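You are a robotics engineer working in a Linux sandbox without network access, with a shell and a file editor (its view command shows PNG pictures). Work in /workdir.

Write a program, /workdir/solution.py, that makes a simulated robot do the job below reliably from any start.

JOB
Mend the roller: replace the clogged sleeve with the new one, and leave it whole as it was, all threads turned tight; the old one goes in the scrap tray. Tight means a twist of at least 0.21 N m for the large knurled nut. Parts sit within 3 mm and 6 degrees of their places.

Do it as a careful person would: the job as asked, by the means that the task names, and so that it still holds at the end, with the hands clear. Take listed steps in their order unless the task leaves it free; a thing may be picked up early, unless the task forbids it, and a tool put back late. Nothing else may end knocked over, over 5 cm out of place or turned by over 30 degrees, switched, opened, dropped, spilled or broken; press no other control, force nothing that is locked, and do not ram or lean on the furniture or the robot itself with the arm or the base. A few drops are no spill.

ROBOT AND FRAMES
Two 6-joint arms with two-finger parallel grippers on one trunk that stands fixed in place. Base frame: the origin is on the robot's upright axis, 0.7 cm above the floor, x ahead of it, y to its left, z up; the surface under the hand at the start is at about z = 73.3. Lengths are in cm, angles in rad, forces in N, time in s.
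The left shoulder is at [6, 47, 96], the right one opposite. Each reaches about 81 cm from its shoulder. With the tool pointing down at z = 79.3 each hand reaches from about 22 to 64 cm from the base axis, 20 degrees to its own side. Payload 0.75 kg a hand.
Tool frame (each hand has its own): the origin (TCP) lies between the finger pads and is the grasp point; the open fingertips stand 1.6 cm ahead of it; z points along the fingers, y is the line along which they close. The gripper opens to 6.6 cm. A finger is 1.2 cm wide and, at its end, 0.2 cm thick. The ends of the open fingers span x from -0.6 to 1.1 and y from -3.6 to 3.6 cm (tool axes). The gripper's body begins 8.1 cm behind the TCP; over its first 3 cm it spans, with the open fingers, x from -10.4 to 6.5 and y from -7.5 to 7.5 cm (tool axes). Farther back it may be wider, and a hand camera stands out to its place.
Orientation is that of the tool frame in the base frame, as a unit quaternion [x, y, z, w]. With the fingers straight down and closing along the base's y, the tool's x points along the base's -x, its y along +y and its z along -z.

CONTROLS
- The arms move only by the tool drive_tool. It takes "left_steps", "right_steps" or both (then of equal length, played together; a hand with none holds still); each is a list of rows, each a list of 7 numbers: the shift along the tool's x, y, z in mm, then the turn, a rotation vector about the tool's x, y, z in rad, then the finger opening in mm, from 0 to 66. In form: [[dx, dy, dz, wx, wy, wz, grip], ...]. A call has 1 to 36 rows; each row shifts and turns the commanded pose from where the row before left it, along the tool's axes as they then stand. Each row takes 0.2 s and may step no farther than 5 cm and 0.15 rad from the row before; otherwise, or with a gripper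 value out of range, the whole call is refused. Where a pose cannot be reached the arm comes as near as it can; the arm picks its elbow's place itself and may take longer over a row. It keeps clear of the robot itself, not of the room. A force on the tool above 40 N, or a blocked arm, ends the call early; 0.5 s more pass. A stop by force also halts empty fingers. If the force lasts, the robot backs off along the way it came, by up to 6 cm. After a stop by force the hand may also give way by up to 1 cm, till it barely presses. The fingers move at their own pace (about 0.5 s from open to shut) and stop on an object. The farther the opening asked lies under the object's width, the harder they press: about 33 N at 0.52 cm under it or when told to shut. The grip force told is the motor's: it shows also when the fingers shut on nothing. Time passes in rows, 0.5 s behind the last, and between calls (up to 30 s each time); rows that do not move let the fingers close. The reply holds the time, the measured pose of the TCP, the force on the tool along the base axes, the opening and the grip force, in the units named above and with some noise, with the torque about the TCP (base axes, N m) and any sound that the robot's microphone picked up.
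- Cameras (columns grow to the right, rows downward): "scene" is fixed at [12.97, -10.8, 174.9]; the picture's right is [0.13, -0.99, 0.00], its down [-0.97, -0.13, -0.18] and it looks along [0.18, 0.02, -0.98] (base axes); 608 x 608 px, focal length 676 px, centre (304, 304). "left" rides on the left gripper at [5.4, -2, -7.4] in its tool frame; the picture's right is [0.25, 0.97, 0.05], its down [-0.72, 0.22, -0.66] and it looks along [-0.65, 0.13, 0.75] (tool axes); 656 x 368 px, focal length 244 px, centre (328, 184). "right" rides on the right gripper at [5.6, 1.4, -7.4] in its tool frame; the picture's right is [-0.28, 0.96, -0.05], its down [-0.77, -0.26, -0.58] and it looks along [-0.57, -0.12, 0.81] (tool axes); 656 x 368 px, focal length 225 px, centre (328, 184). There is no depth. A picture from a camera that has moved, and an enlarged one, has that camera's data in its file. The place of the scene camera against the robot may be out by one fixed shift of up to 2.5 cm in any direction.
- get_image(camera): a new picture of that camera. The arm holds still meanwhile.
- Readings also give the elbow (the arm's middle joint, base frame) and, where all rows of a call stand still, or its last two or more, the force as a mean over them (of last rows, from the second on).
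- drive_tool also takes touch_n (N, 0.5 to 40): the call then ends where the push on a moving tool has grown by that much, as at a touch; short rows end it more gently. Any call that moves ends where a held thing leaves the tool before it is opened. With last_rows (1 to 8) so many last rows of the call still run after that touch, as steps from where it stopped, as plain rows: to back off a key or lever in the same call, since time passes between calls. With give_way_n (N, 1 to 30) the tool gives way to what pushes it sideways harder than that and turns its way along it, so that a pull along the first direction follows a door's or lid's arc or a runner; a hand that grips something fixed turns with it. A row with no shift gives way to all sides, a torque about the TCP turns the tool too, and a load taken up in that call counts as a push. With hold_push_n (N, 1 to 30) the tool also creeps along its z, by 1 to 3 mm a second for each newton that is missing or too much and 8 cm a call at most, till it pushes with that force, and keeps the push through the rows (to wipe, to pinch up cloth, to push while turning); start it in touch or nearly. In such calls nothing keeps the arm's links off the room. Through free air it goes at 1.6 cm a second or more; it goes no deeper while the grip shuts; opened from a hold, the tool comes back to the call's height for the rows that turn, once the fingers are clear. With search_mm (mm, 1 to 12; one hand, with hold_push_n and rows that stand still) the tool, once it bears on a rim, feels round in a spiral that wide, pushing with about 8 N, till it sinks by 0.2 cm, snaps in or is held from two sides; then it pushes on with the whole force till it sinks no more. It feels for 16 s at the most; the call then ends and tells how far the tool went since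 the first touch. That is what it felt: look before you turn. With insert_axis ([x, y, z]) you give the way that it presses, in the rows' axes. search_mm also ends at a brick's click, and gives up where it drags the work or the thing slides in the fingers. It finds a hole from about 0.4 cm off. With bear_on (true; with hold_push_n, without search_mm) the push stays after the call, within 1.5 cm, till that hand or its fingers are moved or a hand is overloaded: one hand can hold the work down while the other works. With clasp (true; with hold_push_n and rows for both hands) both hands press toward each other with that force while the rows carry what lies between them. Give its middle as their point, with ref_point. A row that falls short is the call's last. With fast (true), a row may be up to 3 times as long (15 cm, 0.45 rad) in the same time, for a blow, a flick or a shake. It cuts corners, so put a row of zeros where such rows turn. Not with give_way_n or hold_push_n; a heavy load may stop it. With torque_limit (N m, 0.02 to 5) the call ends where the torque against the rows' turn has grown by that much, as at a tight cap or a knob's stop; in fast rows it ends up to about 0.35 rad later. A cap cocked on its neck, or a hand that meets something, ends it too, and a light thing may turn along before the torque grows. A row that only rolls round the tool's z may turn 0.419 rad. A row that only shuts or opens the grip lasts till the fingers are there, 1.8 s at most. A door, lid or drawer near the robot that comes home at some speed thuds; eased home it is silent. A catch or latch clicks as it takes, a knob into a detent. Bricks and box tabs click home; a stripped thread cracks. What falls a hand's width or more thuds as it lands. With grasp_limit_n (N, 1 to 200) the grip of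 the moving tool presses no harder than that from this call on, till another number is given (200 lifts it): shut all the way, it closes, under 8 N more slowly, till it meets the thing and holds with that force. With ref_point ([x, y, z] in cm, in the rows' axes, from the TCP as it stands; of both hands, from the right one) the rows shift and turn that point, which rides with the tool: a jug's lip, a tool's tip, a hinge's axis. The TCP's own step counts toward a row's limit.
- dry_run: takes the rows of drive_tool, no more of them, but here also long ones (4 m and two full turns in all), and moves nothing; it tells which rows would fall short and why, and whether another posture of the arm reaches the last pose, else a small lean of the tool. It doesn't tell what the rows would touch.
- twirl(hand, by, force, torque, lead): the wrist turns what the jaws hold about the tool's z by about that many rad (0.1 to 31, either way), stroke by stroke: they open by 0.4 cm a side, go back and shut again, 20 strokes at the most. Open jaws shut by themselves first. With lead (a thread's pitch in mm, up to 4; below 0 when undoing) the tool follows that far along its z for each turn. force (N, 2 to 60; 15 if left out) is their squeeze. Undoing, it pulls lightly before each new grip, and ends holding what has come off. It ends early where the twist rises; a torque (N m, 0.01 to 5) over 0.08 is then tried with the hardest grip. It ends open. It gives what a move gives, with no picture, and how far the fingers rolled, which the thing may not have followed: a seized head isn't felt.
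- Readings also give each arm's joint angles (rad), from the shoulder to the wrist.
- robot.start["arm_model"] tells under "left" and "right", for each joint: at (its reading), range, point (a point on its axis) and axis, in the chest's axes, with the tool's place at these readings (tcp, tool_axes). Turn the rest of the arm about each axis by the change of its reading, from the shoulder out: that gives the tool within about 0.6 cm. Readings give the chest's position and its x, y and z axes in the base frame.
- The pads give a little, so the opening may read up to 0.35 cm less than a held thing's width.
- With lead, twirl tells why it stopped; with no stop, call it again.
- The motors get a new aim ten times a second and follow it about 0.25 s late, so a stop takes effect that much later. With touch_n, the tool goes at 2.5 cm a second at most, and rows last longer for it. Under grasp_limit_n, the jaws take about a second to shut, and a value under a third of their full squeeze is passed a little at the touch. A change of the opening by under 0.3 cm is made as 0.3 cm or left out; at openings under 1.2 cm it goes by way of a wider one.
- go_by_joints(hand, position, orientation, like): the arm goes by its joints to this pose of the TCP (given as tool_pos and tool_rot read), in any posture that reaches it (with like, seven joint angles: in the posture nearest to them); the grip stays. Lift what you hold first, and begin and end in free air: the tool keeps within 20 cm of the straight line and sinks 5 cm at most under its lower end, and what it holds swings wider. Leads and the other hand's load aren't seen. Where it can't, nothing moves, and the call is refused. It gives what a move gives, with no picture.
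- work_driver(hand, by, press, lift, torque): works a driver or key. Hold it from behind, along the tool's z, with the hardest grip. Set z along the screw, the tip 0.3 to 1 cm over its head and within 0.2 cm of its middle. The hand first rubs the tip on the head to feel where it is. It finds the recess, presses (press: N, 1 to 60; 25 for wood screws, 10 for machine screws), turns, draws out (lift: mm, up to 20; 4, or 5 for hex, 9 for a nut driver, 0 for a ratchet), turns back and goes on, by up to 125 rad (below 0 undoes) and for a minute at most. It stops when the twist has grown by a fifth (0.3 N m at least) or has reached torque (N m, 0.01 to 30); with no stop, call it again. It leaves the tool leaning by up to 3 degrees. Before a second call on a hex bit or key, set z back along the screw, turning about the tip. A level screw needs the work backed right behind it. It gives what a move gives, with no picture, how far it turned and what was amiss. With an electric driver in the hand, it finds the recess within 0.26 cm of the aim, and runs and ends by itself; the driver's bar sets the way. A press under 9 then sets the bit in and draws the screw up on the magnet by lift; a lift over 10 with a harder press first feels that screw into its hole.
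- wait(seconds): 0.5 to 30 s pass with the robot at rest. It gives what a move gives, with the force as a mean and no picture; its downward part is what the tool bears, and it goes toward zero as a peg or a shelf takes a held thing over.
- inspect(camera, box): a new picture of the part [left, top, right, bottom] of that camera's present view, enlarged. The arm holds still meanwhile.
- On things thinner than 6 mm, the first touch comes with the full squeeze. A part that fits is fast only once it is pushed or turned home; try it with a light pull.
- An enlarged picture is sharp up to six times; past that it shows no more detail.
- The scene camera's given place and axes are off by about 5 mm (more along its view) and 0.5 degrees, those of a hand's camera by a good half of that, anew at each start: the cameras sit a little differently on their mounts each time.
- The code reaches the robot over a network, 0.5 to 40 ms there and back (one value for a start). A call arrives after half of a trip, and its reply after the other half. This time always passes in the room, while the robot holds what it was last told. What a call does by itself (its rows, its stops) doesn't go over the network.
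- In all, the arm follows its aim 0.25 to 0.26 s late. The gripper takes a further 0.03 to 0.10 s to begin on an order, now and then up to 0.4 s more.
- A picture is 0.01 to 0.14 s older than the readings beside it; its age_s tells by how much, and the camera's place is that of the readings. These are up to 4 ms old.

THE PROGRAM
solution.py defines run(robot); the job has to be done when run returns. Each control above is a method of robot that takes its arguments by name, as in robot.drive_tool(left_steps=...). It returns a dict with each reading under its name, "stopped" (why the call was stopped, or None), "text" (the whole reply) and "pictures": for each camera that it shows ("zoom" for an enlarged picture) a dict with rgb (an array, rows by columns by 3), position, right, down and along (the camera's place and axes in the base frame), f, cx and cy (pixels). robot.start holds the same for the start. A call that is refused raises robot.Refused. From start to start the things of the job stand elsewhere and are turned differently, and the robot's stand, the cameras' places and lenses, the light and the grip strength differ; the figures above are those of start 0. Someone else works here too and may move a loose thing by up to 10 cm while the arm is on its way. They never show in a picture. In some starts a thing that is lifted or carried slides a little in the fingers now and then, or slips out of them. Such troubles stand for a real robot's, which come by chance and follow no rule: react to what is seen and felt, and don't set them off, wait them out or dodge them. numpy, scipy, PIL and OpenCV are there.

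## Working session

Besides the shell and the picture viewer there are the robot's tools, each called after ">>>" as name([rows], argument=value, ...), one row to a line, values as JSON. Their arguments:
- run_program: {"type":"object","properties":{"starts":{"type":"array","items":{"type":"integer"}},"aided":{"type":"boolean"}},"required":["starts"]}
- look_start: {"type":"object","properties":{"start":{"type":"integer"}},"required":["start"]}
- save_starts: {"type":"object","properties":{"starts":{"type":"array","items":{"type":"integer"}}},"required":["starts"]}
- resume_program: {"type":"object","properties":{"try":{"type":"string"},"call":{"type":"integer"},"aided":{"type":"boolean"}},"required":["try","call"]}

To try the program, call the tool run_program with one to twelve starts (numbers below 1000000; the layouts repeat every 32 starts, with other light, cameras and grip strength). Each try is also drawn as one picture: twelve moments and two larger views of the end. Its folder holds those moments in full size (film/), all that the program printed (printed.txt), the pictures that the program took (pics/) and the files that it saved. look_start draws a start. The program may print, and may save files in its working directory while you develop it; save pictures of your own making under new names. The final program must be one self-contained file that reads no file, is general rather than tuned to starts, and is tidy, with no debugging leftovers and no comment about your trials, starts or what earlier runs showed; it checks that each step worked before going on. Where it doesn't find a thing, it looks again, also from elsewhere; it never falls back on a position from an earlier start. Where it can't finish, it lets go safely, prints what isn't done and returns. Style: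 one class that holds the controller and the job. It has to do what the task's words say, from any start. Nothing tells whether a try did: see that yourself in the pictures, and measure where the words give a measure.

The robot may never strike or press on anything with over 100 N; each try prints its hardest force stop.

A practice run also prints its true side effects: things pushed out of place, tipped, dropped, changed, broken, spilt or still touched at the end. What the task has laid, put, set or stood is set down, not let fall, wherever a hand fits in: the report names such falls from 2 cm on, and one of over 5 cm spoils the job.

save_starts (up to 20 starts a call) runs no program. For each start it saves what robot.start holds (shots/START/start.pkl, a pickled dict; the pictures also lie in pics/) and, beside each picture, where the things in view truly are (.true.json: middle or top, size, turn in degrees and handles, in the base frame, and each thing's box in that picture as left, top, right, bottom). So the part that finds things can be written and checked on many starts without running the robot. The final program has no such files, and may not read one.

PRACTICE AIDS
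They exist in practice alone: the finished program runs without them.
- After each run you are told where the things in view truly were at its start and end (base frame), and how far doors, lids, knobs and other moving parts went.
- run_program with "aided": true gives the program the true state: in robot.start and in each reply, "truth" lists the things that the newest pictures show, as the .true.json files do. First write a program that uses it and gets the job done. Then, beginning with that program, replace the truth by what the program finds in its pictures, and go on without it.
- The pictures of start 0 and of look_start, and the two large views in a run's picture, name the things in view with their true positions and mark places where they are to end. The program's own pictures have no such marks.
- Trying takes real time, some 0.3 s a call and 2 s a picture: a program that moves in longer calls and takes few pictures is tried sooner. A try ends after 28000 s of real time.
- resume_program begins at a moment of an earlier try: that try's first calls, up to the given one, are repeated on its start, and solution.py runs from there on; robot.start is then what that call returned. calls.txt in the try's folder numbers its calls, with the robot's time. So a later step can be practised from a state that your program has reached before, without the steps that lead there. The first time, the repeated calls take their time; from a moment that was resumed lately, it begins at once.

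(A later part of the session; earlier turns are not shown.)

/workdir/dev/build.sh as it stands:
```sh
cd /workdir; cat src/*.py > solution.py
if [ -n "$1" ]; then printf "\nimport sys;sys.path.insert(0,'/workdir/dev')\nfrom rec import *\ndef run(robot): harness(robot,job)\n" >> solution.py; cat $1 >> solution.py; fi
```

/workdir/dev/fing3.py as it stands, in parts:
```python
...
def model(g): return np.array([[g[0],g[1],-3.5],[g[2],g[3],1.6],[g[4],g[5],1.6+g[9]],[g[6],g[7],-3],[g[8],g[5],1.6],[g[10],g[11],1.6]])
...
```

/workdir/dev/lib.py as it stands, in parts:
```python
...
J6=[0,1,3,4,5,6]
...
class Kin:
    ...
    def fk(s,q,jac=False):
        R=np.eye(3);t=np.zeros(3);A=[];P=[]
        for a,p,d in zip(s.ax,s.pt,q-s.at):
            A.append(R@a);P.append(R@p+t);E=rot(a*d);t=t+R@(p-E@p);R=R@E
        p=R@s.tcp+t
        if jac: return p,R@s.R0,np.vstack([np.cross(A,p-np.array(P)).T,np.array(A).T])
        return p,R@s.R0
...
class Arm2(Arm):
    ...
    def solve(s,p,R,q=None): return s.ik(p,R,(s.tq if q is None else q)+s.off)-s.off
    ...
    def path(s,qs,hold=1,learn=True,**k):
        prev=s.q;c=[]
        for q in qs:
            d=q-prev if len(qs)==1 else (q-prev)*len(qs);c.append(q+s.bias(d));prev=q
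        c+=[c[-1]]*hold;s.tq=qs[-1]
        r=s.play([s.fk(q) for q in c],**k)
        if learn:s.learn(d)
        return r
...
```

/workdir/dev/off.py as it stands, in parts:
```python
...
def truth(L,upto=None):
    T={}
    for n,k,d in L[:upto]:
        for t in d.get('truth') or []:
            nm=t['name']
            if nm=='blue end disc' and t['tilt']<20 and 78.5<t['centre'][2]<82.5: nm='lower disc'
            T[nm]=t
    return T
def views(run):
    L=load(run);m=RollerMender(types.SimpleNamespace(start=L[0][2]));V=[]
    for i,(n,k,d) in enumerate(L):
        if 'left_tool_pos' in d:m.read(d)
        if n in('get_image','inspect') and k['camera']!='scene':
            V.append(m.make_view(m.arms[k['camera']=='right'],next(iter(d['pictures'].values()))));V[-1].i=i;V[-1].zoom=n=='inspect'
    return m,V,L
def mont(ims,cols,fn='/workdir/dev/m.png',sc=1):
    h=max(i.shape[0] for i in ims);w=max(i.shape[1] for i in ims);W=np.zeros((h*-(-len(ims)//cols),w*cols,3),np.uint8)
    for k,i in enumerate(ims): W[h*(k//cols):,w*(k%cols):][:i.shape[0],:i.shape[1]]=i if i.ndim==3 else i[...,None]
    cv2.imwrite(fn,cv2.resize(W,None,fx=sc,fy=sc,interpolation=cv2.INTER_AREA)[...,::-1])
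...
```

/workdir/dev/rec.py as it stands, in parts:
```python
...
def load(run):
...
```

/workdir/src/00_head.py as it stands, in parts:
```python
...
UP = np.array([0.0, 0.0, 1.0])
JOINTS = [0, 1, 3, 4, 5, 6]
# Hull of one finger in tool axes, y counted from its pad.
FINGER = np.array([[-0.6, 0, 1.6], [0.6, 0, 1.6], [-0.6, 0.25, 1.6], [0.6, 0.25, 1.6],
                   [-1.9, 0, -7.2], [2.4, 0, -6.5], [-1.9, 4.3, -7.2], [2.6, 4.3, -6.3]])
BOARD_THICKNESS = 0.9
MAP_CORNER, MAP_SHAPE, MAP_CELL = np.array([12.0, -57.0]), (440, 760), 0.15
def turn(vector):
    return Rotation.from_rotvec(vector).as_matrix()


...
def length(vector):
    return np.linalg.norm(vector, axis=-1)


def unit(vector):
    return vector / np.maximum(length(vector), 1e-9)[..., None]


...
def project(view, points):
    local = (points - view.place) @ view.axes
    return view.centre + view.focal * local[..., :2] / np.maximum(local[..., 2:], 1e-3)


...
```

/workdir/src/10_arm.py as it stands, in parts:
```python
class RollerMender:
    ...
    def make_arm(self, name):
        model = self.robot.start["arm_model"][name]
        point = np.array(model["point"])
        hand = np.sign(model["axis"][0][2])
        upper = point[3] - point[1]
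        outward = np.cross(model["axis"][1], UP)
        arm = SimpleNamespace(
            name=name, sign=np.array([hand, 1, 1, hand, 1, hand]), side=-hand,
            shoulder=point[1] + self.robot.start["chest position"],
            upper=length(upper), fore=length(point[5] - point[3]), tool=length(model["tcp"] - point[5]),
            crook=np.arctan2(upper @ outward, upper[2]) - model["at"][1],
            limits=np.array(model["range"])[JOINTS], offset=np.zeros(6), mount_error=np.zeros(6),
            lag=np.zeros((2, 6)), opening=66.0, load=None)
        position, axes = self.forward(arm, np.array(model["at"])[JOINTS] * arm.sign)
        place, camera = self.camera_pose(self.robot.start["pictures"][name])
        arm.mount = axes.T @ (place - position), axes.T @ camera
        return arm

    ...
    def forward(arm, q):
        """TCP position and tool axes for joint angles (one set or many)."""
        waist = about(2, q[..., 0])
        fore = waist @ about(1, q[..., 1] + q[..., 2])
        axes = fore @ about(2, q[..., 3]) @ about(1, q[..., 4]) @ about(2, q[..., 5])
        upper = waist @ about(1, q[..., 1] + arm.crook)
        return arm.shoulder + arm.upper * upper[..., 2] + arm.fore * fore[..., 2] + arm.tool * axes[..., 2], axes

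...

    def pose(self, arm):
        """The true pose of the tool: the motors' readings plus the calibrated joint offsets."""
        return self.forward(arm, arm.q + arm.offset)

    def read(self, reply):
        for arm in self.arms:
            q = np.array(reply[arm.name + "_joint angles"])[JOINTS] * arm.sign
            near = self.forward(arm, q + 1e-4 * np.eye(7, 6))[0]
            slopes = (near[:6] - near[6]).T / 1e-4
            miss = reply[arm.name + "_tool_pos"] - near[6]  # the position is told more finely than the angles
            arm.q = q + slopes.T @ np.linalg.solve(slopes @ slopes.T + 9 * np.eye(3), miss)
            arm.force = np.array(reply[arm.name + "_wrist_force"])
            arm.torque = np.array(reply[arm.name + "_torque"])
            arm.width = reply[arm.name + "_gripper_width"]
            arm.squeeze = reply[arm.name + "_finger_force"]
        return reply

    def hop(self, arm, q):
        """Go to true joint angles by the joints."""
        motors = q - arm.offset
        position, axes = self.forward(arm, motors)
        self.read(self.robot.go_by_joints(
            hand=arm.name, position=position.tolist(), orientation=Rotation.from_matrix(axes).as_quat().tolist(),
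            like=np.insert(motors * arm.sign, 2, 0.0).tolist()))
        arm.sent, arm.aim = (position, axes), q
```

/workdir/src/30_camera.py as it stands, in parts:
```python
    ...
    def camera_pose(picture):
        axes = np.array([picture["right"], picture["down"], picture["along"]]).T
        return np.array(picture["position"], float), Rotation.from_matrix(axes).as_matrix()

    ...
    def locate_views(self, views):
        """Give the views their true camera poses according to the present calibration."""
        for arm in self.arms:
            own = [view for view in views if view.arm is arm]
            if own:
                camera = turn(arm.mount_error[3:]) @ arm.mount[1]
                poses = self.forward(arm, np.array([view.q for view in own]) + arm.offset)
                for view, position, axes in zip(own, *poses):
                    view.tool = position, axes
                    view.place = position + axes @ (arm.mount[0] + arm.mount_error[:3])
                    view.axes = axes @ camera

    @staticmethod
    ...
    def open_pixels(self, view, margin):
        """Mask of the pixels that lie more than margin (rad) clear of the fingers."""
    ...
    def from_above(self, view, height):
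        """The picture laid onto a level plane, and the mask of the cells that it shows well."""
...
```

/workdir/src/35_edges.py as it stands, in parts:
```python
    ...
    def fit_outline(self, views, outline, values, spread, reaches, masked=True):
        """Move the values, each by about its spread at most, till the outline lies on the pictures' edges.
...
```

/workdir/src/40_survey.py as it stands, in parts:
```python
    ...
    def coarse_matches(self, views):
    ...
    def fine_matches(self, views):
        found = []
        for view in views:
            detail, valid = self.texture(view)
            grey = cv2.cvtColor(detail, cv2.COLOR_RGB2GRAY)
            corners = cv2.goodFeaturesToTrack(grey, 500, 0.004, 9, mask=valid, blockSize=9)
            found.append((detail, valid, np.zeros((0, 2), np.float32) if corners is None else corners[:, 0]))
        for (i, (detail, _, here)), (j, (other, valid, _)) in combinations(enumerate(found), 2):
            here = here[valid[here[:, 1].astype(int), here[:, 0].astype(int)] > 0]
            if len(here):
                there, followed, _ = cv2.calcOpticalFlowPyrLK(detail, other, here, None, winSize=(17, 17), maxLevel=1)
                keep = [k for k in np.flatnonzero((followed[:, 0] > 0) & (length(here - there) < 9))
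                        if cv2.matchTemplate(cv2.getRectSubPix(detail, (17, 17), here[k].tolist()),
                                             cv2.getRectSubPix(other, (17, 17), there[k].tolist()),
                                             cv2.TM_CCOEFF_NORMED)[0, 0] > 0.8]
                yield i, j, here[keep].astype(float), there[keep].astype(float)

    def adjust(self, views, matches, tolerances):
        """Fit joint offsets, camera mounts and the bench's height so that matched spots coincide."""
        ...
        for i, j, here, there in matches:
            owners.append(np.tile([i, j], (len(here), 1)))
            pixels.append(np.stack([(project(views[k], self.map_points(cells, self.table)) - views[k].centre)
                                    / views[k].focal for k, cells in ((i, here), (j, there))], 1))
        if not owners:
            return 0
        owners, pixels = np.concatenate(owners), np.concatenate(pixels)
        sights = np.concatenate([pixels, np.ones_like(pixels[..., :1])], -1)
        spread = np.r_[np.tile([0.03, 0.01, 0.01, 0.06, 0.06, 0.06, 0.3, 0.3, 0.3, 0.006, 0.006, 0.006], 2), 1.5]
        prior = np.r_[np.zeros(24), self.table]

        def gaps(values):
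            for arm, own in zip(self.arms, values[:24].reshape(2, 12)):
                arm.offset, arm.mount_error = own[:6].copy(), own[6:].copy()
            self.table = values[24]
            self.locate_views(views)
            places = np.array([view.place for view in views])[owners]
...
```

```bash
cd /workdir && cat > dev/t1.py <<'E'
import sys;sys.path.insert(0,'dev')
from lib import *
import glob
st=pickle.load(open('shots/0/start.pkl','rb'));K={h:Kin(st['arm_model'][h],np.array(st['chest position'])) for h in('left','right')}
for f in sorted(glob.glob('runs/0[01]*/log.pkl')):
    try: L=pickle.load(open(f,'rb'))
    except Exception as e: continue
    for h in K:
        X=[];T=[];Q=[]
        for l in L:
            if isinstance(l,dict) and l.get('h')==h and 'cq' in l:
                d=l['d'];q=np.array(d[h+'_joint angles'])[J6];J=K[h].fk(q,True)[2];T.append(J[:3].T@d[h+'_wrist_force']/100+J[3:].T@d[h+'_torque']);X.append(l['cq']-q);Q.append(q)
        if len(X)<30:continue
        X=np.diff(X,axis=0);T=np.diff(T,axis=0);k=(abs(np.diff(Q,axis=0))[:,:5].max(1)<.1)&(abs(X).max(1)<.1);X=X[k];T=T[k]
        print(f[5:16],h,len(X),(-(X*T).sum(0)/(X*X).sum(0)).round(0),np.array([np.corrcoef(X[:,j],T[:,j])[0,1] for j in range(6)]).round(2))
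E
python dev/t1.py; cat dev/exp010.py | head -60; sed -n 1,70p runs/010_start4/out.txt | cut -c1-200
```

```text
007_start0/ right 66 [ 54.  82. 268.  13. 158.  11.] [-0.28 -0.28 -0.44 -0.17 -0.57 -0.36]
007_start8/ right 66 [ 28.  60. 248.  11. 222.  13.] [-0.12 -0.19 -0.36 -0.19 -0.69 -0.31]
009_start11 left 94 [  69.  174.  255.  -16. -275.    2.] [-0.19 -0.38 -0.94  0.17  0.71 -0.15]
009_start11 right 73 [ -46.  174.  241.  -19. -160.   13.] [ 0.15 -0.54 -0.91  0.16  0.53 -0.74]
009_start2/ left 98 [ -27.  200.  270.  -24. -261.    5.] [ 0.04 -0.31 -0.95  0.17  0.58 -0.34]
009_start2/ right 65 [  72.  224.  195.  -20. -101.   14.] [-0.3  -0.66 -0.87  0.22  0.54 -0.6 ]
009_start4/ left 84 [  22.  108.  242.  -29. -165.   12.] [-0.1  -0.25 -0.92  0.16  0.55 -0.75]
009_start4/ right 84 [ -34.  210.  277.  -24. -167.    8.] [ 0.11 -0.58 -0.9   0.26  0.6  -0.54]
010_start4/ right 128 [ 52.  16. 251.  -2.  71.  19.] [-0.34 -0.1  -0.6   0.02 -0.14 -0.78]
013_start4/ right 56 [  7. 152. 209.  -3.  74.  11.] [-0.06 -0.61 -0.46  0.02 -0.29 -0.7 ]
014_start4/ right 48 [  -1. -214.  284.    3.  161.   14.] [ 0.01  0.06 -0.47 -0.04 -0.48 -0.66]
017_start4/ right 37 [ 43. 151. 246.  10. -30.   2.] [-0.32 -0.73 -0.84 -0.35  0.11 -0.19]
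019_start4/ right 157 [ 61.  89. 255.  23. -84.  18.] [-0.35 -0.5  -0.74 -0.24  0.21 -0.42]
import sys,time;sys.path.insert(0,'/workdir/dev')
from lib import *
sys.stdout=open('out.txt','w')
def run(robot):
  try: job(robot)
  finally: save();sys.stdout.flush()
def job(robot):
    T={t['name']:t for t in robot.start['truth']}
    A=Arm2(robot,'right',[2.729,0.272,-0.184,-6.407,-0.391,2.703]);O=Arm2(robot,'left',[-1.23,0.076,-0.048,1.823,2.097,-0.968])
    c=np.array(T['black tip cap']['centre'])
    O.jump(np.array([.7,-.1,1.5,0,1.3,0]));A.jump(np.array([.7,-.1,1.5,0,1.3,0]))
    ho=O.heading(c);u=np.array([np.cos(ho),np.sin(ho),0])
    O.line(c-u*22+Z*8,aim(ho,.9));O.line(c-u*16-Z*0,aim(ho,.9));O.settle()
    def look(X=None,z=True):
        X=A.p if X is None else X
        p=O.pic();uv=proj(p,X);S={t['name']:t for t in O.truth}
        if z and 80<uv[0]<570 and 50<uv[1]<310:O.pic(box=[uv[0]-80,uv[1]-45,uv[0]+80,uv[1]+45])
        if z:A.pic();S.update({t['name']:t for t in A.truth})
        T.update(S)
        print('   true',A.true()[0],[(k[-5:],t['centre'],t['yaw'],t['tilt']) for k,t in S.items() if k in('black tip cap','large knurled nut','paint roller frame')])
    h=A.heading(c);Rd=aim(h)
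    A.line(c+Z*8,Rd,g=40,quiet=True);A.settle()
    for d in ([0,0,4],[.2,0,4],[.2,.2,4],[0,0,4.2],[0,0,3],[0,0,1]):
        A.line(c+d,quiet=True);A.settle()
    look()
    A.play([(A.cp,A.cR)],g=0);look()
    for i in range(8): A.line(c+Z*(1.25+.25*i),learn=False);look(z=False)
    A.line(c+Z*4)
    bz=T['paint roller frame']['foot_top_z'][0]
    pk=c*[1,1,0]+[-12,0,bz]
    A.line([*pk[:2],A.cp[2]],quiet=True);A.line(pk+Z*3,quiet=True);A.settle()
    A.line(pk+Z*1.8,step=.3,learn=False);look();A.play([(A.cp,A.cR)],g=45);A.line([*pk[:2],c[2]+4],quiet=True);A.line(c+Z*4,quiet=True);look()
    n=np.array(T['large knurled nut']['centre'])
    A.roll(2.9,quiet=True);A.line(n+Z*3,quiet=True);A.settle()
    for i in range(6):
        n=np.array(T['large knurled nut']['centre'])
        A.line(n+Z*.9,quiet=True);A.settle()
        A.play([(A.cp,A.cR)],g=0)
        for a in (1.45,0,-1.45,-2.9) if i==0 else (-2.9,):
            A.roll(a,dz=.04 if i==0 else .15);look(z=a==-2.9)
        A.play([(A.cp,A.cR)],g=45,quiet=True);A.roll(2.9,quiet=True)
1.7 l p [ 37.49  20.18 112.48] e [ 0.101 -0.384 -0.995] dq [ -7 -27   6   2 -12 -10] tau [ 0.49 -0.56 -3.39  0.31 -2.15  0.11] F [ 6.7 -7.6  5.7] w 6.6 0.1 
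2.9 r p [ 37.46 -20.65 111.85] e [ 0.069 -0.083 -1.634] dq [  4 -21 -18  -3  -6 -14] tau [-0.27  1.86  1.79  0.01  0.55  0.13] F [ 0.1 -0.5 -4.2] w 6.6 0.1 
5.5 l p [ 28.52   8.44 103.1 ] e [ 0.069  0.239 -0.444] dq [  6  -5  -3 -13 -11  17] tau [ 0.05 -1.63 -1.97  0.08 -0.63  0.08] F [ 0.4 -1.2  4.3] w 6.6 0.0 
7.2 l p [31.66  3.12 95.67] e [-0.051  0.611 -1.131] dq [   3   -6  -16  104  -11 -103] tau [-0.26 -0.03  2.5  -0.03  1.15 -0.04] F [-3.9  7.7  0.5] w 6.6 0.0 
settle 2.9/-2.5 1.0/-1.1 2.7/-2.9 1.3/-3.6 0.9/-2.3 2.8/-0.8 0.2/0.1 [  -5  -26  -19    4   -1 -218] [  5  -6  -1 212   2  -8]
settle 0.6/-9.1 0.5/-7.0 1.1/-0.8 0.3/-5.1 1.7/-1.6 0.4/-0.6 [ -4 -31 -21   2   1  -4] [ 3 -4 -6  5  4  6]
settle 0.4/-0.7 [ -4 -32 -21   2   2  -4] [ 3 -4 -7  5  5  6]
settle 1.7/-0.8 1.2/-0.6 0.9/-0.2 0.9/-0.2 1.6/-0.4 1.0/0.4 0.6/-3.5 1.1/-1.4 0.5/1.3 [ -3 -33 -18  -1   1  -6] [  6  -7 -15   5   7   6]
settle 0.5/0.4 1.6/1.1 0.6/-1.0 0.6/-1.0 0.8/-1.6 1.2/-1.0 1.0/0.3 0.9/0.6 0.9/0.9 [ -7 -35 -15   0  -5  -9] [  2 -11  -2   3   2   4]
settle 1.1/0.3 1.2/-0.6 1.1/-0.3 0.8/0.3 0.8/-0.6 0.9/-0.6 1.4/0.9 0.2/0.9 [ -7 -36 -13   1  -6  -9] [  3 -11   1   4  -3  -1]
settle 0.5/-0.3 [ -7 -37 -13   1  -6  -8] [  3 -11   2   4  -3  -1]
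settle 2.0/-2.1 0.5/1.3 0.4/1.3 0.3/0.8 [ -7 -34 -14   1  -7  -8] [ 3 -9 -1  4 -3  2]
   true [40.524 -9.807 96.379] [('d nut', [40.5, -9.8, 93.0], -88.0, 0), ('p cap', [40.5, -9.8, 95.3], -88.0, 0), ('frame', [40.2, -2.3, 85.3], -88.0, 0)]
50.2 r p [40.45 -9.9  96.7 ] e [-0.295 -0.024 -0.624] dq [-4 -8 -8  1 -4  0] tau [ 0.29  0.02  2.89 -0.1   2.53 -0.09] F [-9.2 -9.3 -0.4] w 1.64 33.1 
   true [40.398 -9.69  96.379] [('d nut', [40.5, -9.8, 93.0], -88.0, 0), ('p cap', [40.5, -9.8, 95.3], -88.0, 0), ('frame', [40.2, -2.3, 85.3], -88.0, 0)]
51.2 r p [40.46 -9.89 96.7 ] e [-0.553  0.118 -0.983] dq [ -9 -14  -9  -2  -6  -4] tau [ 1.02  1.22  4.1   0.02  2.9  -0.02] F [-12.1 -10.1  -3.1] w 1.64 32.7 
   true [40.402 -9.627 96.413] [('d nut', [40.5, -9.8, 93.0], -88.0, 0), ('p cap', [40.5, -9.8, 95.3], -88.0, 1), ('frame', [40.2, -2.3, 85.3], -88.0, 0)]
52.1 r p [40.46 -9.9  96.71] e [-0.5    0.158 -2.522] dq [ -9 -41 -16  -2   2  -4] tau [ 1.14  2.77  0.7   0.28 -0.97 -0.05] F [ 1.1  4.4 -5.8] w 1.64 33.0 
   true [40.402 -9.627 96.413] [('d nut', [40.5, -9.8, 93.0], -88.0, 0), ('p cap', [40.5, -9.8, 95.3], -88.0, 1), ('frame', [40.2, -2.3, 85.3], -88.0, 0)]
53.1 r p [40.45 -9.91 96.72] e [-0.5    0.156 -2.761] dq [ -9 -41 -24  -2  10  -4] tau [ 0.88  5.15  3.34 -0.01  0.04  0.01] F [ -2.7  -0.2 -10.9] w 1.64 33.3 
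   true [40.402 -9.627 96.413] [('d nut', [40.5, -9.8, 93.0], -88.0, 0), ('p cap', [40.5, -9.8, 95.3], -88.0, 1), ('frame', [40.2, -2.3, 85.3], -88.0, 0)]
54.0 r p [40.42 -9.91 96.73] e [-0.52   0.165 -3.001] dq [ -9 -42 -31  -2  16  -4] tau [ 0.68  7.81  6.33 -0.16  1.24 -0.03] F [ -6.9  -5.4 -16.5] w 1.64 33.2 
   true [40.375 -9.657 96.414] [('d nut', [40.5, -9.8, 93.0], -88.0, 0), ('p cap', [40.5, -9.8, 95.3], -88.0, 0), ('frame', [40.2, -2.3, 85.3], -88.0, 0)]
55.0 r p [ 40.6  -10.04  97.67] e [-0.33   0.044 -2.311] dq [ -6 -34 -22   1   8  -4] tau [ 0.59  2.07  0.65  0.28 -0.64  0.14] F [ 0.6  2.8 -4.3] w 1.64 32.5 ['heard: pop']
   true [40.557 -9.772 97.329] [('d nut', [40.4, -9.8, 93.0], -88.0, 0), ('p cap', [40.7, -10.0, 96.3], -88.0, 1), ('frame', [40.2, -2.3, 85.3], -88.0, 0)]
55.9 r p [ 40.59 -10.05  98.04] e [-0.161 -0.186 -1.546] dq [ -1 -19 -19   2   4  -4] tau [ 0.54  1.99  2.79  0.01  1.4  -0.06] F [-5.9 -4.9 -4.5] w 1.64 33.1 
   true [40.548 -9.781 97.76 ] [('d nut', [40.4, -9.8, 93.0], -88.0, 0), ('p cap', [40.7, -10.0, 96.6], -88.0, 1), ('frame', [40.2, -2.3, 85.3], -88.0, 0)]
56.8 r p [ 40.59 -10.06  98.09] e [-0.186 -0.221 -1.097] dq [ -1  -7 -26   2  10  -4] tau [ 0.29  0.53  1.93 -0.07  1.56 -0.01] F [-5.3 -4.9 -1.1] w 1.64 32.7 
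   true [40.535 -9.795 97.79 ] [('d nut', [40.4, -9.8, 93.0], -88.0, 0), ('p cap', [40.6, -10.0, 96.7], -88.0, 1), ('frame', [40.2, -2.3, 85.3], -88.0, 0)]
57.8 r p [ 40.56 -10.06  98.32] e [-0.21  -0.216 -1.117] dq [ -1  -7 -27   2  10  -4] tau [ 0.46  1.44  3.38 -0.1   2.23 -0.03] F [-8.8 -8.1 -3.7] w 1.64 32.6 
   true [40.511 -9.821 98.   ] [('d nut', [40.4, -9.8, 93.0], -88.0, 0), ('p cap', [40.6, -10.0, 96.9], -88.0, 1), ('frame', [40.2, -2.3, 85.3], -88.0, 0)]
58.7 r p [ 40.53 -10.1   99.24] e [-0.221 -0.235 -1.196] dq [ -1  -7 -31   1  12  -4] tau [ 0.64  2.06  3.65 -0.01  2.2   0.12] F [-9.  -7.4 -5. ] w 1.64 32.7 
settle 0.8/1.7 1.1/-0.1 2.1/-0.5 1.2/-0.1 0.5/-0.1 0.8/-0.1 0.5/-0.1 [ -7 -32 -28   0   1  -5] [ 6 -6  0  4  4  2]
71.0 r p [ 28.69 -10.16  77.64] e [-0.15  -0.126  0.002] dq [ 0  1 -2 -1 -6 -1] tau [ 0.07 -2.99 -0.52  0.04  0.84 -0.04] F [-1.5 -2.4  8.7] w 1.64 32.3 
   true [28.394 -9.914 77.41 ] [('d nut', [40.4, -9.8, 93.0], -88.0, 0), ('p cap', [28.4, -10.0, 76.3], -88.0, 0), ('frame', [40.2, -2.3, 85.3], -88.0, 0)]
71.9 r p [ 28.65 -10.25  77.27] e [-0.19  -0.216 -0.368] dq [ 0 -8 -2  2 -3 -1] tau [-0.32 -1.94 -1.04 -0.02  0.05 -0.02] F [ 0.9 -0.1  4.6] w 4.52 0.0 
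   true [40.647 -9.944 99.099] [('d nut', [40.4, -9.8, 93.0], -88.0, 0), ('p cap', [28.4, -10.0, 76.3], -88.0, 0), ('frame', [40.2, -2.3, 85.3], -88.0, 0)]
settle 0.5/-2.3 1.2/2.4 1.3/-1.2 0.8/-1.2 0.6/-0.4 0.6/-0.4 0.5/3.5 1.6/2.3 0.4/0.2 [ -3 -33  -8   1  -6  -4] [ 6 -7  2  4 -3  2]
settle 0.4/-2.9 0.4/-0.3 [ -3 -32 -10   0  -3  -4] [  6 -10   0   4   3   2]
95.1 r p [ 40.28 -10.03  94.17] e [-0.265 -0.2   -1.907] dq [  0 -32 -11  -2  -2  -2] tau [-0.34 -0.   -3.02  0.19 -2.51  0.04] F [ 9.5  9.3 -0.2] w 2.8 33.3 
98.6 r p [ 40.32 -10.03  94.18] e [-0.127 -0.123 -1.242] dq [  0 -20  -9  -1   4 -11] tau [ 0.25  0.11  0.51 -0.    0.21  0.16] F [-2.2 -1.1 -0.6] w 2.8 32.7 
   true [40.255 -9.782 93.866] [('d nut', [40.4, -9.8, 93.1], -5.0, 0), ('p cap', [28.4, -10.0, 76.3], -88.0, 0), ('frame', [40.2, -2.3, 85.3], -88.0, 0)]
102.1 r p [ 40.3  -10.    94.21] e [-0.157 -0.098 -1.252] dq [  0 -20 -10  -1   5 -14] tau [-0.05 -0.31  1.23 -0.25  1.05  0.15] F [-4.6 -4.6  0.4] w 2.8 32.6 
   true [40.266 -9.776 93.866] [('d nut', [40.4, -9.9, 93.1], 78.0, 0), ('p cap', [28.4, -10.0, 76.3], -88.0, 0), ('frame', [40.2, -2.4, 85.3], -88.0, 0)]
105.7 r p [40.27 -9.98 94.21] e [-0.181 -0.089 -1.293] dq [ -2 -18 -10   1   4  -9] tau [ 0.57 -0.09  0.16  0.23  0.1   0.16] F [-1.8  0.2  0. ] w 2.8 32.8 
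   true [40.208 -9.731 93.996] [('d nut', [40.4, -9.9, 93.1], 161.0, 0), ('p cap', [28.4, -10.0, 76.3], -88.0, 0), ('frame', [40.2, -2.4, 85.3], -88.0, 0)]
109.2 r p [ 40.26 -10.    94.24] e [-0.178 -0.105 -1.304] dq [  0 -19 -11   2   5 -12] tau [ 0.08 -1.71 -1.8  -0.02 -0.63  0.15] F [2.2 3.  3.5] w 2.8 33.0 
   true [40.285 -9.816 93.997] [('d nut', [40.4, -9.9, 93.2], -116.0, 0), ('p cap', [28.4, -10.0, 76.3], -88.0, 0), ('frame', [40.2, -2.4, 85.3], -88.0, 0)]
settle 1.1/-1.9 0.2/-1.9 0.2/-1.0 1.3/0.2 0.5/-1.9 1.5/2.2 0.8/-1.0 0.6/-1.0 0.6/-1.0 [ -3 -32 -15  -1   1 -18] [  6 -10  -6   5   7  -2]
130.6 r p [ 40.26 -10.07  94.22] e [-0.245 -0.183 -1.607] dq [ -1 -22 -15   2   4 -14] tau [-0.27 -1.28 -2.76  0.17 -1.6   0.17] F [6.4 6.5 2.7] w 2.76 33.5 
141.8 r p [ 40.25 -10.05  94.34] e [-0.28  -0.152 -1.684] dq [ -3 -22 -17   1   6 -12] tau [-0.44  0.03 -0.36 -0.27 -0.27  0.13] F [1.7 0.9 0.1] w 2.76 32.9 
   true [40.181 -9.779 94.116] [('d nut', [40.4, -9.9, 93.3], -142.0, 0), ('p cap', [28.4, -10.0, 76.3], -88.0, 0), ('frame', [40.2, -2.4, 85.3], -88.0, 0)]
settle 0.5/-2.3 0.4/-1.8 1.1/-0.3 1.7/-0.3 0.8/-0.3 0.8/-0.3 0.7/-0.9 0.3/-0.9 [ -2 -33 -26  -1   9 -14] [  6 -10  -6   2  14   5]
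162.3 r p [ 40.28 -10.1   94.37] e [-0.337 -0.262 -1.915] dq [ -1 -22 -27  -1  12  -3] tau [-0.12  0.16 -0.8   0.1  -0.7   0.05] F [ 2.9  2.9 -0.2] w 2.72 33.2 
173.5 r p [ 40.25 -10.06  94.46] e [-0.377 -0.236 -2.036] dq [ -3 -24 -27   2  11 -10] tau [0.02 0.45 1.98 0.   1.53 0.17] F [-5.2 -5.1 -0.5] w 2.72 33.9 
   true [40.192 -9.826 94.205] [('d nut', [40.4, -9.9, 93.4], -167.0, 0), ('p cap', [28.4, -10.0, 76.3], -88.0, 0), ('frame', [40.2, -2.4, 85.3], -88.0, 0)]
settle 0.9/-1.0 0.5/-0.4 0.4/-2.5 1.2/-2.5 1.3/-0.4 0.5/-0.4 2.7/-1.3 1.8/0.1 2.8/-2.8 [ -4 -36 -30  -2   8 -10] [  6 -10 -12   1  11   2]
195.0 r p [ 40.15 -10.32  94.22] e [-0.193 -0.105 -1.661] dq [ -2 -24 -16   0   8  -3] tau [ 0.1  -0.75 -1.27  0.29 -0.63 -0.02] F [2.5 2.9 1.6] w 2.72 33.2 
206.3 r p [ 40.15 -10.2   94.38] e [-0.611 -0.438 -2.391] dq [ -2 -29 -32  -1   1  -8] tau [ 0.12 -0.05  0.5  -0.07  0.55  0.15] F [-1.7 -1.1  0.5] w 2.72 33.1 
   true [40.129 -9.984 94.065] [('d nut', [40.6, -9.9, 93.5], 165.0, 0), ('p cap', [28.4, -10.0, 76.3], -88.0, 0), ('frame', [40.3, -2.4, 85.3], -88.0, 0)]
settle 1.5/1.4 0.8/-0.3 0.4/-0.9 [ -6 -36 -29  -2   7 -13] [  6 -10 -14   5  16   2]
222.4 r p [40.4  -9.94 94.58] e [-0.475 -0.118 -2.001] dq [ -6 -24 -28   3  12  -6] tau [-0.16 -0.06  0.25 -0.04  0.37 -0.05] F [-0.3 -1.   0.5] w 2.72 33.3 
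233.6 r p [40.46 -9.99 94.66] e [-0.416 -0.11  -2.177] dq [ -5 -24 -30   1  18 -16] tau [0.62 1.72 1.91 0.06 0.77 0.17] F [-3.8 -1.8 -3.3] w 2.72 32.9 
   true [40.429 -9.734 94.418] [('d nut', [40.5, -9.9, 93.6], 136.0, 0), ('p cap', [28.5, -10.0, 76.3], -88.0, 0), ('frame', [40.2, -2.4, 85.3], -88.0, 0)]
settle 1.0/-3.0 1.2/-3.0 1.8/1.2 3.2/0.9 0.7/-1.8 1.7/-1.8 0.3/-0.3 [ -3 -36 -38   1  15 -11] [  4 -10 -24   4  24   1]
253.2 r p [40.43 -9.98 94.76] e [-0.351 -0.25  -2.293] dq [ -3 -23 -36   2  18 -10] tau [0.43 0.32 2.54 0.11 2.11 0.09] F [-7.6 -6.7 -0.2] w 2.72 33.2 
264.4 r p [ 40.47 -10.02  94.86] e [-0.282 -0.199 -2.347] dq [ -3 -26 -37   3  23 -19] tau [0.66 0.14 0.56 0.19 0.51 0.14] F [-2.3 -0.2  0.1] w 2.72 32.4 
   true [40.377 -9.79  94.52 ] [('d nut', [40.6, -9.9, 93.7], 108.0, 0), ('p cap', [28.5, -10.0, 76.3], -88.0, 0), ('frame', [40.3, -2.4, 85.3], -88.0, 0)]
```

```bash
cd /workdir && python - <<'E'
import re
def sub(f,a,b):
    s=open(f).read();assert s.count(a)==1,(f,a,s.count(a));open(f,'w').write(s.replace(a,b))
sub('src/00_head.py','''# Hull of one finger in tool axes, y counted from its pad.
FINGER = np.array([[-0.6, 0, 1.6], [0.6, 0, 1.6], [-0.6, 0.25, 1.6], [0.6, 0.25, 1.6],
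                   [-1.9, 0, -7.2], [2.4, 0, -6.5], [-1.9, 4.3, -7.2], [2.6, 4.3, -6.3]])
''','''# One finger in tool axes, y counted from its pad: the three edges of its outline, and its hull.
FINGER_EDGES = np.array([[[1.964, 2.439, -3.5], [0.937, 0.169, 1.6]], [[0.9, 0.016, 1.59], [0, 0.016, 1.58]],
                         [[-0.045, 0.014, 1.6], [-1.637, 0.453, -3.0]]])
FINGER = np.vstack([*FINGER_EDGES, [[-2.8, 0.7, -6.8], [2.6, 0.7, -6.5], [-1.9, 4.3, -7.2], [2.7, 4.3, -6.3]]])
FINGERTIPS = np.array([0.45, 0.0, 1.6])
''')
f='src/10_arm.py'
sub(f,'''limits=np.array(model["range"])[JOINTS], offset=np.zeros(6), mount_error=np.zeros(6),
            lag=np.zeros((2, 6)), opening=66.0, load=None)
        position, axes = self.forward(arm, np.array(model["at"])[JOINTS] * arm.sign)
        place, camera = self.camera_pose(self.robot.start["pictures"][name])
        arm.mount = axes.T @ (place - position), axes.T @ camera
''','''limits=np.array(model["range"])[JOINTS], flaws=np.zeros((3, 6)), camera_shift=np.zeros(3),
            camera_turn=np.zeros(3), lag=np.zeros((2, 6)), opening=66.0, load=None)
        axes = Rotation.from_quat(self.robot.start[name + "_tool_rot"]).as_matrix()
        place, camera = self.camera_pose(self.robot.start["pictures"][name])
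        arm.mount = axes.T @ (place - self.robot.start[name + "_tool_pos"]), axes.T @ camera
''')
sub(f,'''    def pose(self, arm):
        """The true pose of the tool: the motors' readings plus the calibrated joint offsets."""
        return self.forward(arm, arm.q + arm.offset)
''','''    def levers(self, arm, q):
        """How the TCP moves for a turn of each joint."""
        near = self.forward(arm, q[..., None, :] + 1e-5 * np.eye(7, 6))[0]
        return (near[..., :6, :] - near[..., 6:, :]) / 1e-5

    def true_angles(self, arm, q):
        """The motors' readings corrected by each joint's offset, gain and sag."""
        middle = [-0.9 * arm.side, 0.2, 1.4, 0, 1.3, 0]
        return q + arm.flaws[0] + arm.flaws[1] * (q - middle) - arm.flaws[2] * self.levers(arm, q)[..., 2]

    def motor_angles(self, arm, q):
        motors = q
        for _ in range(3):
            motors = motors + q - self.true_angles(arm, motors)
        return motors

    def pose(self, arm):
        return self.forward(arm, self.true_angles(arm, arm.q))
''')
sub(f,'''            near = self.forward(arm, q + 1e-4 * np.eye(7, 6))[0]
            slopes = (near[:6] - near[6]).T / 1e-4
            miss = reply[arm.name + "_tool_pos"] - near[6]  # the position is told more finely than the angles
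            arm.q = q + slopes.T @ np.linalg.solve(slopes @ slopes.T + 9 * np.eye(3), miss)
''','''            levers = self.levers(arm, q)
            miss = reply[arm.name + "_tool_pos"] - self.forward(arm, q)[0]  # told more finely than the angles
            arm.q = q + levers @ np.linalg.solve(levers.T @ levers + 9 * np.eye(3), miss)
''')
sub(f,'motors = q - arm.offset','motors = self.motor_angles(arm, q)')
f='src/30_camera.py'
sub(f,'''                camera = turn(arm.mount_error[3:]) @ arm.mount[1]
                poses = self.forward(arm, np.array([view.q for view in own]) + arm.offset)
''','''                askew = turn(arm.camera_turn)
                place = FINGERTIPS + askew @ (arm.mount[0] + arm.camera_shift - FINGERTIPS)
                poses = self.forward(arm, self.true_angles(arm, np.array([view.q for view in own])))
''')
sub(f,'''                    view.place = position + axes @ (arm.mount[0] + arm.mount_error[:3])
                    view.axes = axes @ camera
''','''                    view.place, view.axes = position + axes @ place, axes @ askew @ arm.mount[1]
''')
f='src/40_survey.py'
s=open(f).read();i=s.index('        spread = np.r_[np.tile([0.03')
s=s[:i]+'''        spread = np.r_[np.tile(np.r_[0.03, 0.01, 0.01, 0.06, 0.06, 0.06, 0.01, 0.01, 0.01, 0.02, 0.015, 0.001,
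                                     1e-6, 3e-4, 5e-4, 2e-3, 1e-3, 1e-6, 0.004, 0.004, 0.004], 2), 1.5]
        prior = np.r_[np.zeros(42), self.table]

        def gaps(values):
            for arm, own in zip(self.arms, values[:42].reshape(2, 21).copy()):
                arm.flaws, arm.camera_turn = own[:18].reshape(3, 6), own[18:]
            self.table = values[42]
            self.locate_views(views)
            places = np.array([view.place - self.table * UP for view in views])
            ray = np.einsum("nkij,nkj->nki", np.array([view.axes for view in views])[owners], sights)
            slope = ray[..., :2] / ray[..., 2:]
            on_table = np.diff(places[owners, :2] - slope * places[owners, 2:], axis=1)[:, 0]
            on_board = on_table + BOARD_THICKNESS * (slope[:, 1] - slope[:, 0])
            nearer = 1.3 * length(on_board) < length(on_table)
            return np.where(nearer[:, None], on_board, on_table) * 38 / places[:, 2].mean()

        def residuals(values, tolerance):
            gap = gaps(values) / tolerance
            return np.r_[(gap / np.sqrt(1 + length(gap) ** 2)[:, None]).ravel(), (values - prior) / spread]

        values = np.concatenate([np.r_[arm.flaws.ravel(), arm.camera_turn] for arm in self.arms] + [[self.table]])
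        for tolerance in tolerances:
            values = least_squares(residuals, values, x_scale=spread, max_nfev=12, ftol=1e-3, args=(tolerance,)).x
        gap = length(gaps(values))
        self.dbg = (len(gap), int((gap < 0.1).sum()), int((gap < 0.3).sum()), float(np.median(gap[gap < .3]).round(3)))
        return np.bincount(owners[gap < 0.12].ravel(), minlength=len(views))

    def fit_fingers(self, views):
        """Find where the camera truly sits by the fingers' outline in the mean of a hand's pictures."""
        view = SimpleNamespace(**vars(views[0]))
        view.rgb = np.mean([each.rgb for each in views], 0).astype(np.uint8)
        edges = np.concatenate([(FINGER_EDGES + [0, view.width / 2, 0]) * [1, side, 1] for side in (1, -1)])
        points = np.linspace(edges[:, 0], edges[:, 1], 24)[3:-3].reshape(-1, 3)
        tangents = np.tile(unit(edges[:, 1] - edges[:, 0]), (18, 1))
        position, axes = view.tool

        def outline(shift, _):
            return position + (points - shift) @ axes.T, tangents @ axes.T, np.ones(len(points), bool)

        fits = [self.fit_outline([view], outline, np.zeros(3), [0.3, 0.3, 0.5], (reach, 0.3, 0.15, 0.1), False)
                for reach in (1.3, 0.9, 0.6)]
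        shift, share = max(fits, key=lambda fit: fit[1])
        if share > 0.6:
            view.arm.camera_shift = view.arm.camera_shift + shift
        return share

    def calibrate(self, views):
        self.fs = [round(float(self.fit_fingers([view for view in views if view.arm is arm])), 2) for arm in self.arms]
        self.locate_views(views)
        self.adjust(views, list(self.coarse_matches(views)), (4.0, 1.5, 0.5, 0.25))
        self.adjust(views, list(self.fine_matches(views)), (0.4, 0.15))
        return self.adjust(views, list(self.fine_matches(views)), (0.12,))
'''
s=s.replace('goodFeaturesToTrack(grey, 500, 0.004, 9,','goodFeaturesToTrack(grey, 250, 0.004, 14,')
open(f,'w').write(s)
E
cat > dev/ed.py <<'E'
def sub(f,a,b):
    import glob
    f=glob.glob(f'/workdir/src/{f}*')[0] if '/' not in f else f
    s=open(f).read();assert s.count(a)==1,(f,a[:80],s.count(a));open(f,'w').write(s.replace(a,b))
E
cat > dev/cal.py <<'E'
exec(open('dev/off.py').read())
for r in sys.argv[1:]:
    r=r.split('/')[-1];m,V,L=views(r);V=V[:16];T=truth(L);t=time.time();c=m.calibrate(V)
    print(r,m.fs,m.dbg,'min',c.min(),'table err %.2f'%(m.table-T['roller job board']['foot_top_z'][0]),'%.0fs'%(time.time()-t),[(a.flaws[2,1:5]*1000).round(1) for a in m.arms],flush=True)
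    pickle.dump((m.table,[(a.flaws,a.camera_shift,a.camera_turn) for a in m.arms]),open(f'runs/{r}/cal.pkl','wb'))
E
cat >> dev/off.py <<'E'
def calibrated(r):
    m,V,L=views(r);m.table,A=pickle.load(open(f'/workdir/runs/{r}/cal.pkl','rb'))
    for a,x in zip(m.arms,A):a.flaws,a.camera_shift,a.camera_turn=x
    m.locate_views(V);return m,V,L
E
export OMP_NUM_THREADS=1 OPENBLAS_NUM_THREADS=1; ls -d runs/02[12]* | xargs -P2 -n5 python dev/cal.py; sh dev/build.sh dev/j1.py
```

```text
021_start0 [0.83, 0.95] (4384, 1364, 3262, 0.116) min 83 table err -0.17 14s [array([-0.1, -0.1,  3.4,  1. ]), array([-0.1, -0.2,  2.7,  0.8])]
022_start24 [0.78, 1.0] (3962, 1227, 2729, 0.111) min 112 table err 0.12 15s [array([ 0.1, -0.3,  1.1,  0.5]), array([-0.1,  0.2,  1.7, -0.2])]
022_start26 [0.88, 0.89] (4543, 1438, 3070, 0.107) min 84 table err -0.03 14s [array([-0.5,  0.5,  0.4,  0.9]), array([-0.2,  0.2,  1.1, -0.6])]
021_start1 [0.99, 0.8] (4538, 1730, 3170, 0.091) min 173 table err -0.28 15s [array([ 0.1, -0.1,  0.5,  0. ]), array([ 0.1, -0.2,  0. ,  0.5])]
022_start29 [1.0, 1.0] (5791, 2327, 4328, 0.093) min 204 table err 0.10 15s [array([-0.2,  0.2,  0.7, -0.9]), array([-0.2,  0.2,  0.8,  0.4])]
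022_start12 [1.0, 1.0] (5978, 1423, 3564, 0.125) min 45 table err 0.39 17s [array([-0.1,  0.3,  3.2, -0.2]), array([ 0.2, -0.6,  2.1,  0.3])]
022_start4 [0.83, 0.67] (4729, 2359, 3703, 0.072) min 142 table err -0.11 13s [array([-0. ,  0.1,  0.3, -0.1]), array([-0.2,  0.3,  1.2, -0.2])]
022_start15 [0.91, 0.94] (4095, 1097, 2565, 0.115) min 46 table err -0.20 14s [array([-0. , -0.1,  0.4,  0.4]), array([ 0. , -0.1,  0.6,  0.5])]
022_start9 [1.0, 0.82] (6664, 3097, 5294, 0.085) min 245 table err -0.19 16s [array([ 0.3, -0.2,  1.3,  0.4]), array([-0.1, -0.1,  1. ,  0.8])]
022_start16 [1.0, 1.0] (5918, 1932, 4549, 0.114) min 83 table err -0.17 16s [array([-0.2, -0.1,  4.1,  2.5]), array([ 0.4, -0.5,  2.9, -0.2])]
```

```bash
cd /workdir && cat > dev/t1.py <<'E'
exec(open('dev/off.py').read())
ims=[]
for r in sorted(glob.glob('runs/02[12]*')):
    m,V,L=calibrated(r[5:]);T=truth(L);c=lambda n:np.array(T[n]['centre']);b=T['roller job board']['foot_top_z'][1]
    ax=c('clogged sleeve');d=unit((c('paint roller frame')-ax)*[1,1,0]);s=T['paint roller frame']['size'][2]/20.5
    out=[]
    for n,f in dict(new=lambda v:c('new sleeve')+2.6*unit((v.place-c('new sleeve'))*[1,1,0]),old=lambda v:ax+2.6*unit((v.place-ax)*[1,1,0]),blue=lambda v:c('blue end disc')+UP+1.9*unit((v.place-ax)*[1,1,0]),
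       tray=lambda v:c('scrap tray')-UP*.8,board=lambda v:np.r_[ax[:2],b]+9*np.cross(UP,d)+5*d).items():
        S=[]
        for v in V:
            p=np.rint(project(v,f(v))).astype(int)
            if 2<p[0]<653 and 2<p[1]<365 and m.open_pixels(v,.02)[p[1],p[0]]:S.append(v.rgb[p[1]-1:p[1]+2,p[0]-1:p[0]+2].mean((0,1)))
        S=np.log(np.array(S)+6);M=np.median(S-S[:,1:2],0);out.append('%s %.2f %.2f %3d (%d)'%(n,M[0],M[2],np.exp(np.median(S[:,1])),len(S)))
    print(r[9:].ljust(8),' | '.join(out))
    P=[m.from_above(v,m.table+.9) for v in V];A=np.array([np.where(s[...,None]>0,p,np.nan) for p,s in P],np.float32)
    ims.append(np.nan_to_num(np.nanmedian(A,0)).astype(np.uint8)[::-1,::-1])
mont(ims,3,sc=.62)
E
python dev/t1.py 2>/dev/null
```

```text
start0   new 0.31 -0.98 105 (9) | old 0.68 -0.32  36 (15) | blue -0.52 0.39  65 (15) | tray 0.00 -0.10 144 (10) | board 0.13 -0.27 148 (14)
start1   new 0.26 -0.76  93 (13) | old 0.67 -0.34  38 (15) | blue -0.30 0.40  87 (15) | tray 0.11 -0.09  98 (15) | board 0.19 -0.36 185 (15)
start12  new 0.19 -1.00 127 (11) | old 0.53 -0.58  41 (15) | blue -0.46 0.55  75 (14) | tray 0.11 -0.01 131 (11) | board 0.17 -0.19 179 (14)
start15  new 0.36 -0.87 100 (11) | old 0.79 -0.22  28 (15) | blue -0.40 0.29  68 (16) | tray 0.01 -0.08 152 (10) | board 0.18 -0.28 186 (15)
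start16  new 0.24 -0.75 128 (16) | old 0.65 -0.26  46 (11) | blue -0.35 0.32 100 (10) | tray 0.05 -0.06 146 (15) | board 0.18 -0.33 171 (11)
start24  new 0.25 -0.86 122 (14) | old 0.68 -0.31  38 (14) | blue -0.41 0.35  84 (15) | tray 0.05 -0.03 135 (15) | board 0.14 -0.19 176 (15)
start26  new 0.24 -1.06 140 (9) | old 0.71 -0.43  40 (16) | blue -0.39 0.40  93 (16) | tray 0.01 -0.07 157 (10) | board 0.13 -0.36 167 (15)
start29  new 0.21 -1.27  62 (12) | old 0.63 -0.66  33 (15) | blue -0.25 0.38  51 (14) | tray -0.02 -0.11 124 (10) | board 0.13 -0.40 135 (13)
start4   new 0.13 -0.82 103 (12) | old 0.53 -0.51  34 (14) | blue -0.51 0.42  73 (13) | tray -0.09 0.04 148 (9) | board 0.11 -0.28 154 (14)
start9   new 0.19 -0.91 156 (14) | old 0.59 -0.53  47 (15) | blue -0.24 0.43  87 (14) | tray 0.11 -0.08 139 (9) | board 0.18 -0.23 193 (14)
```

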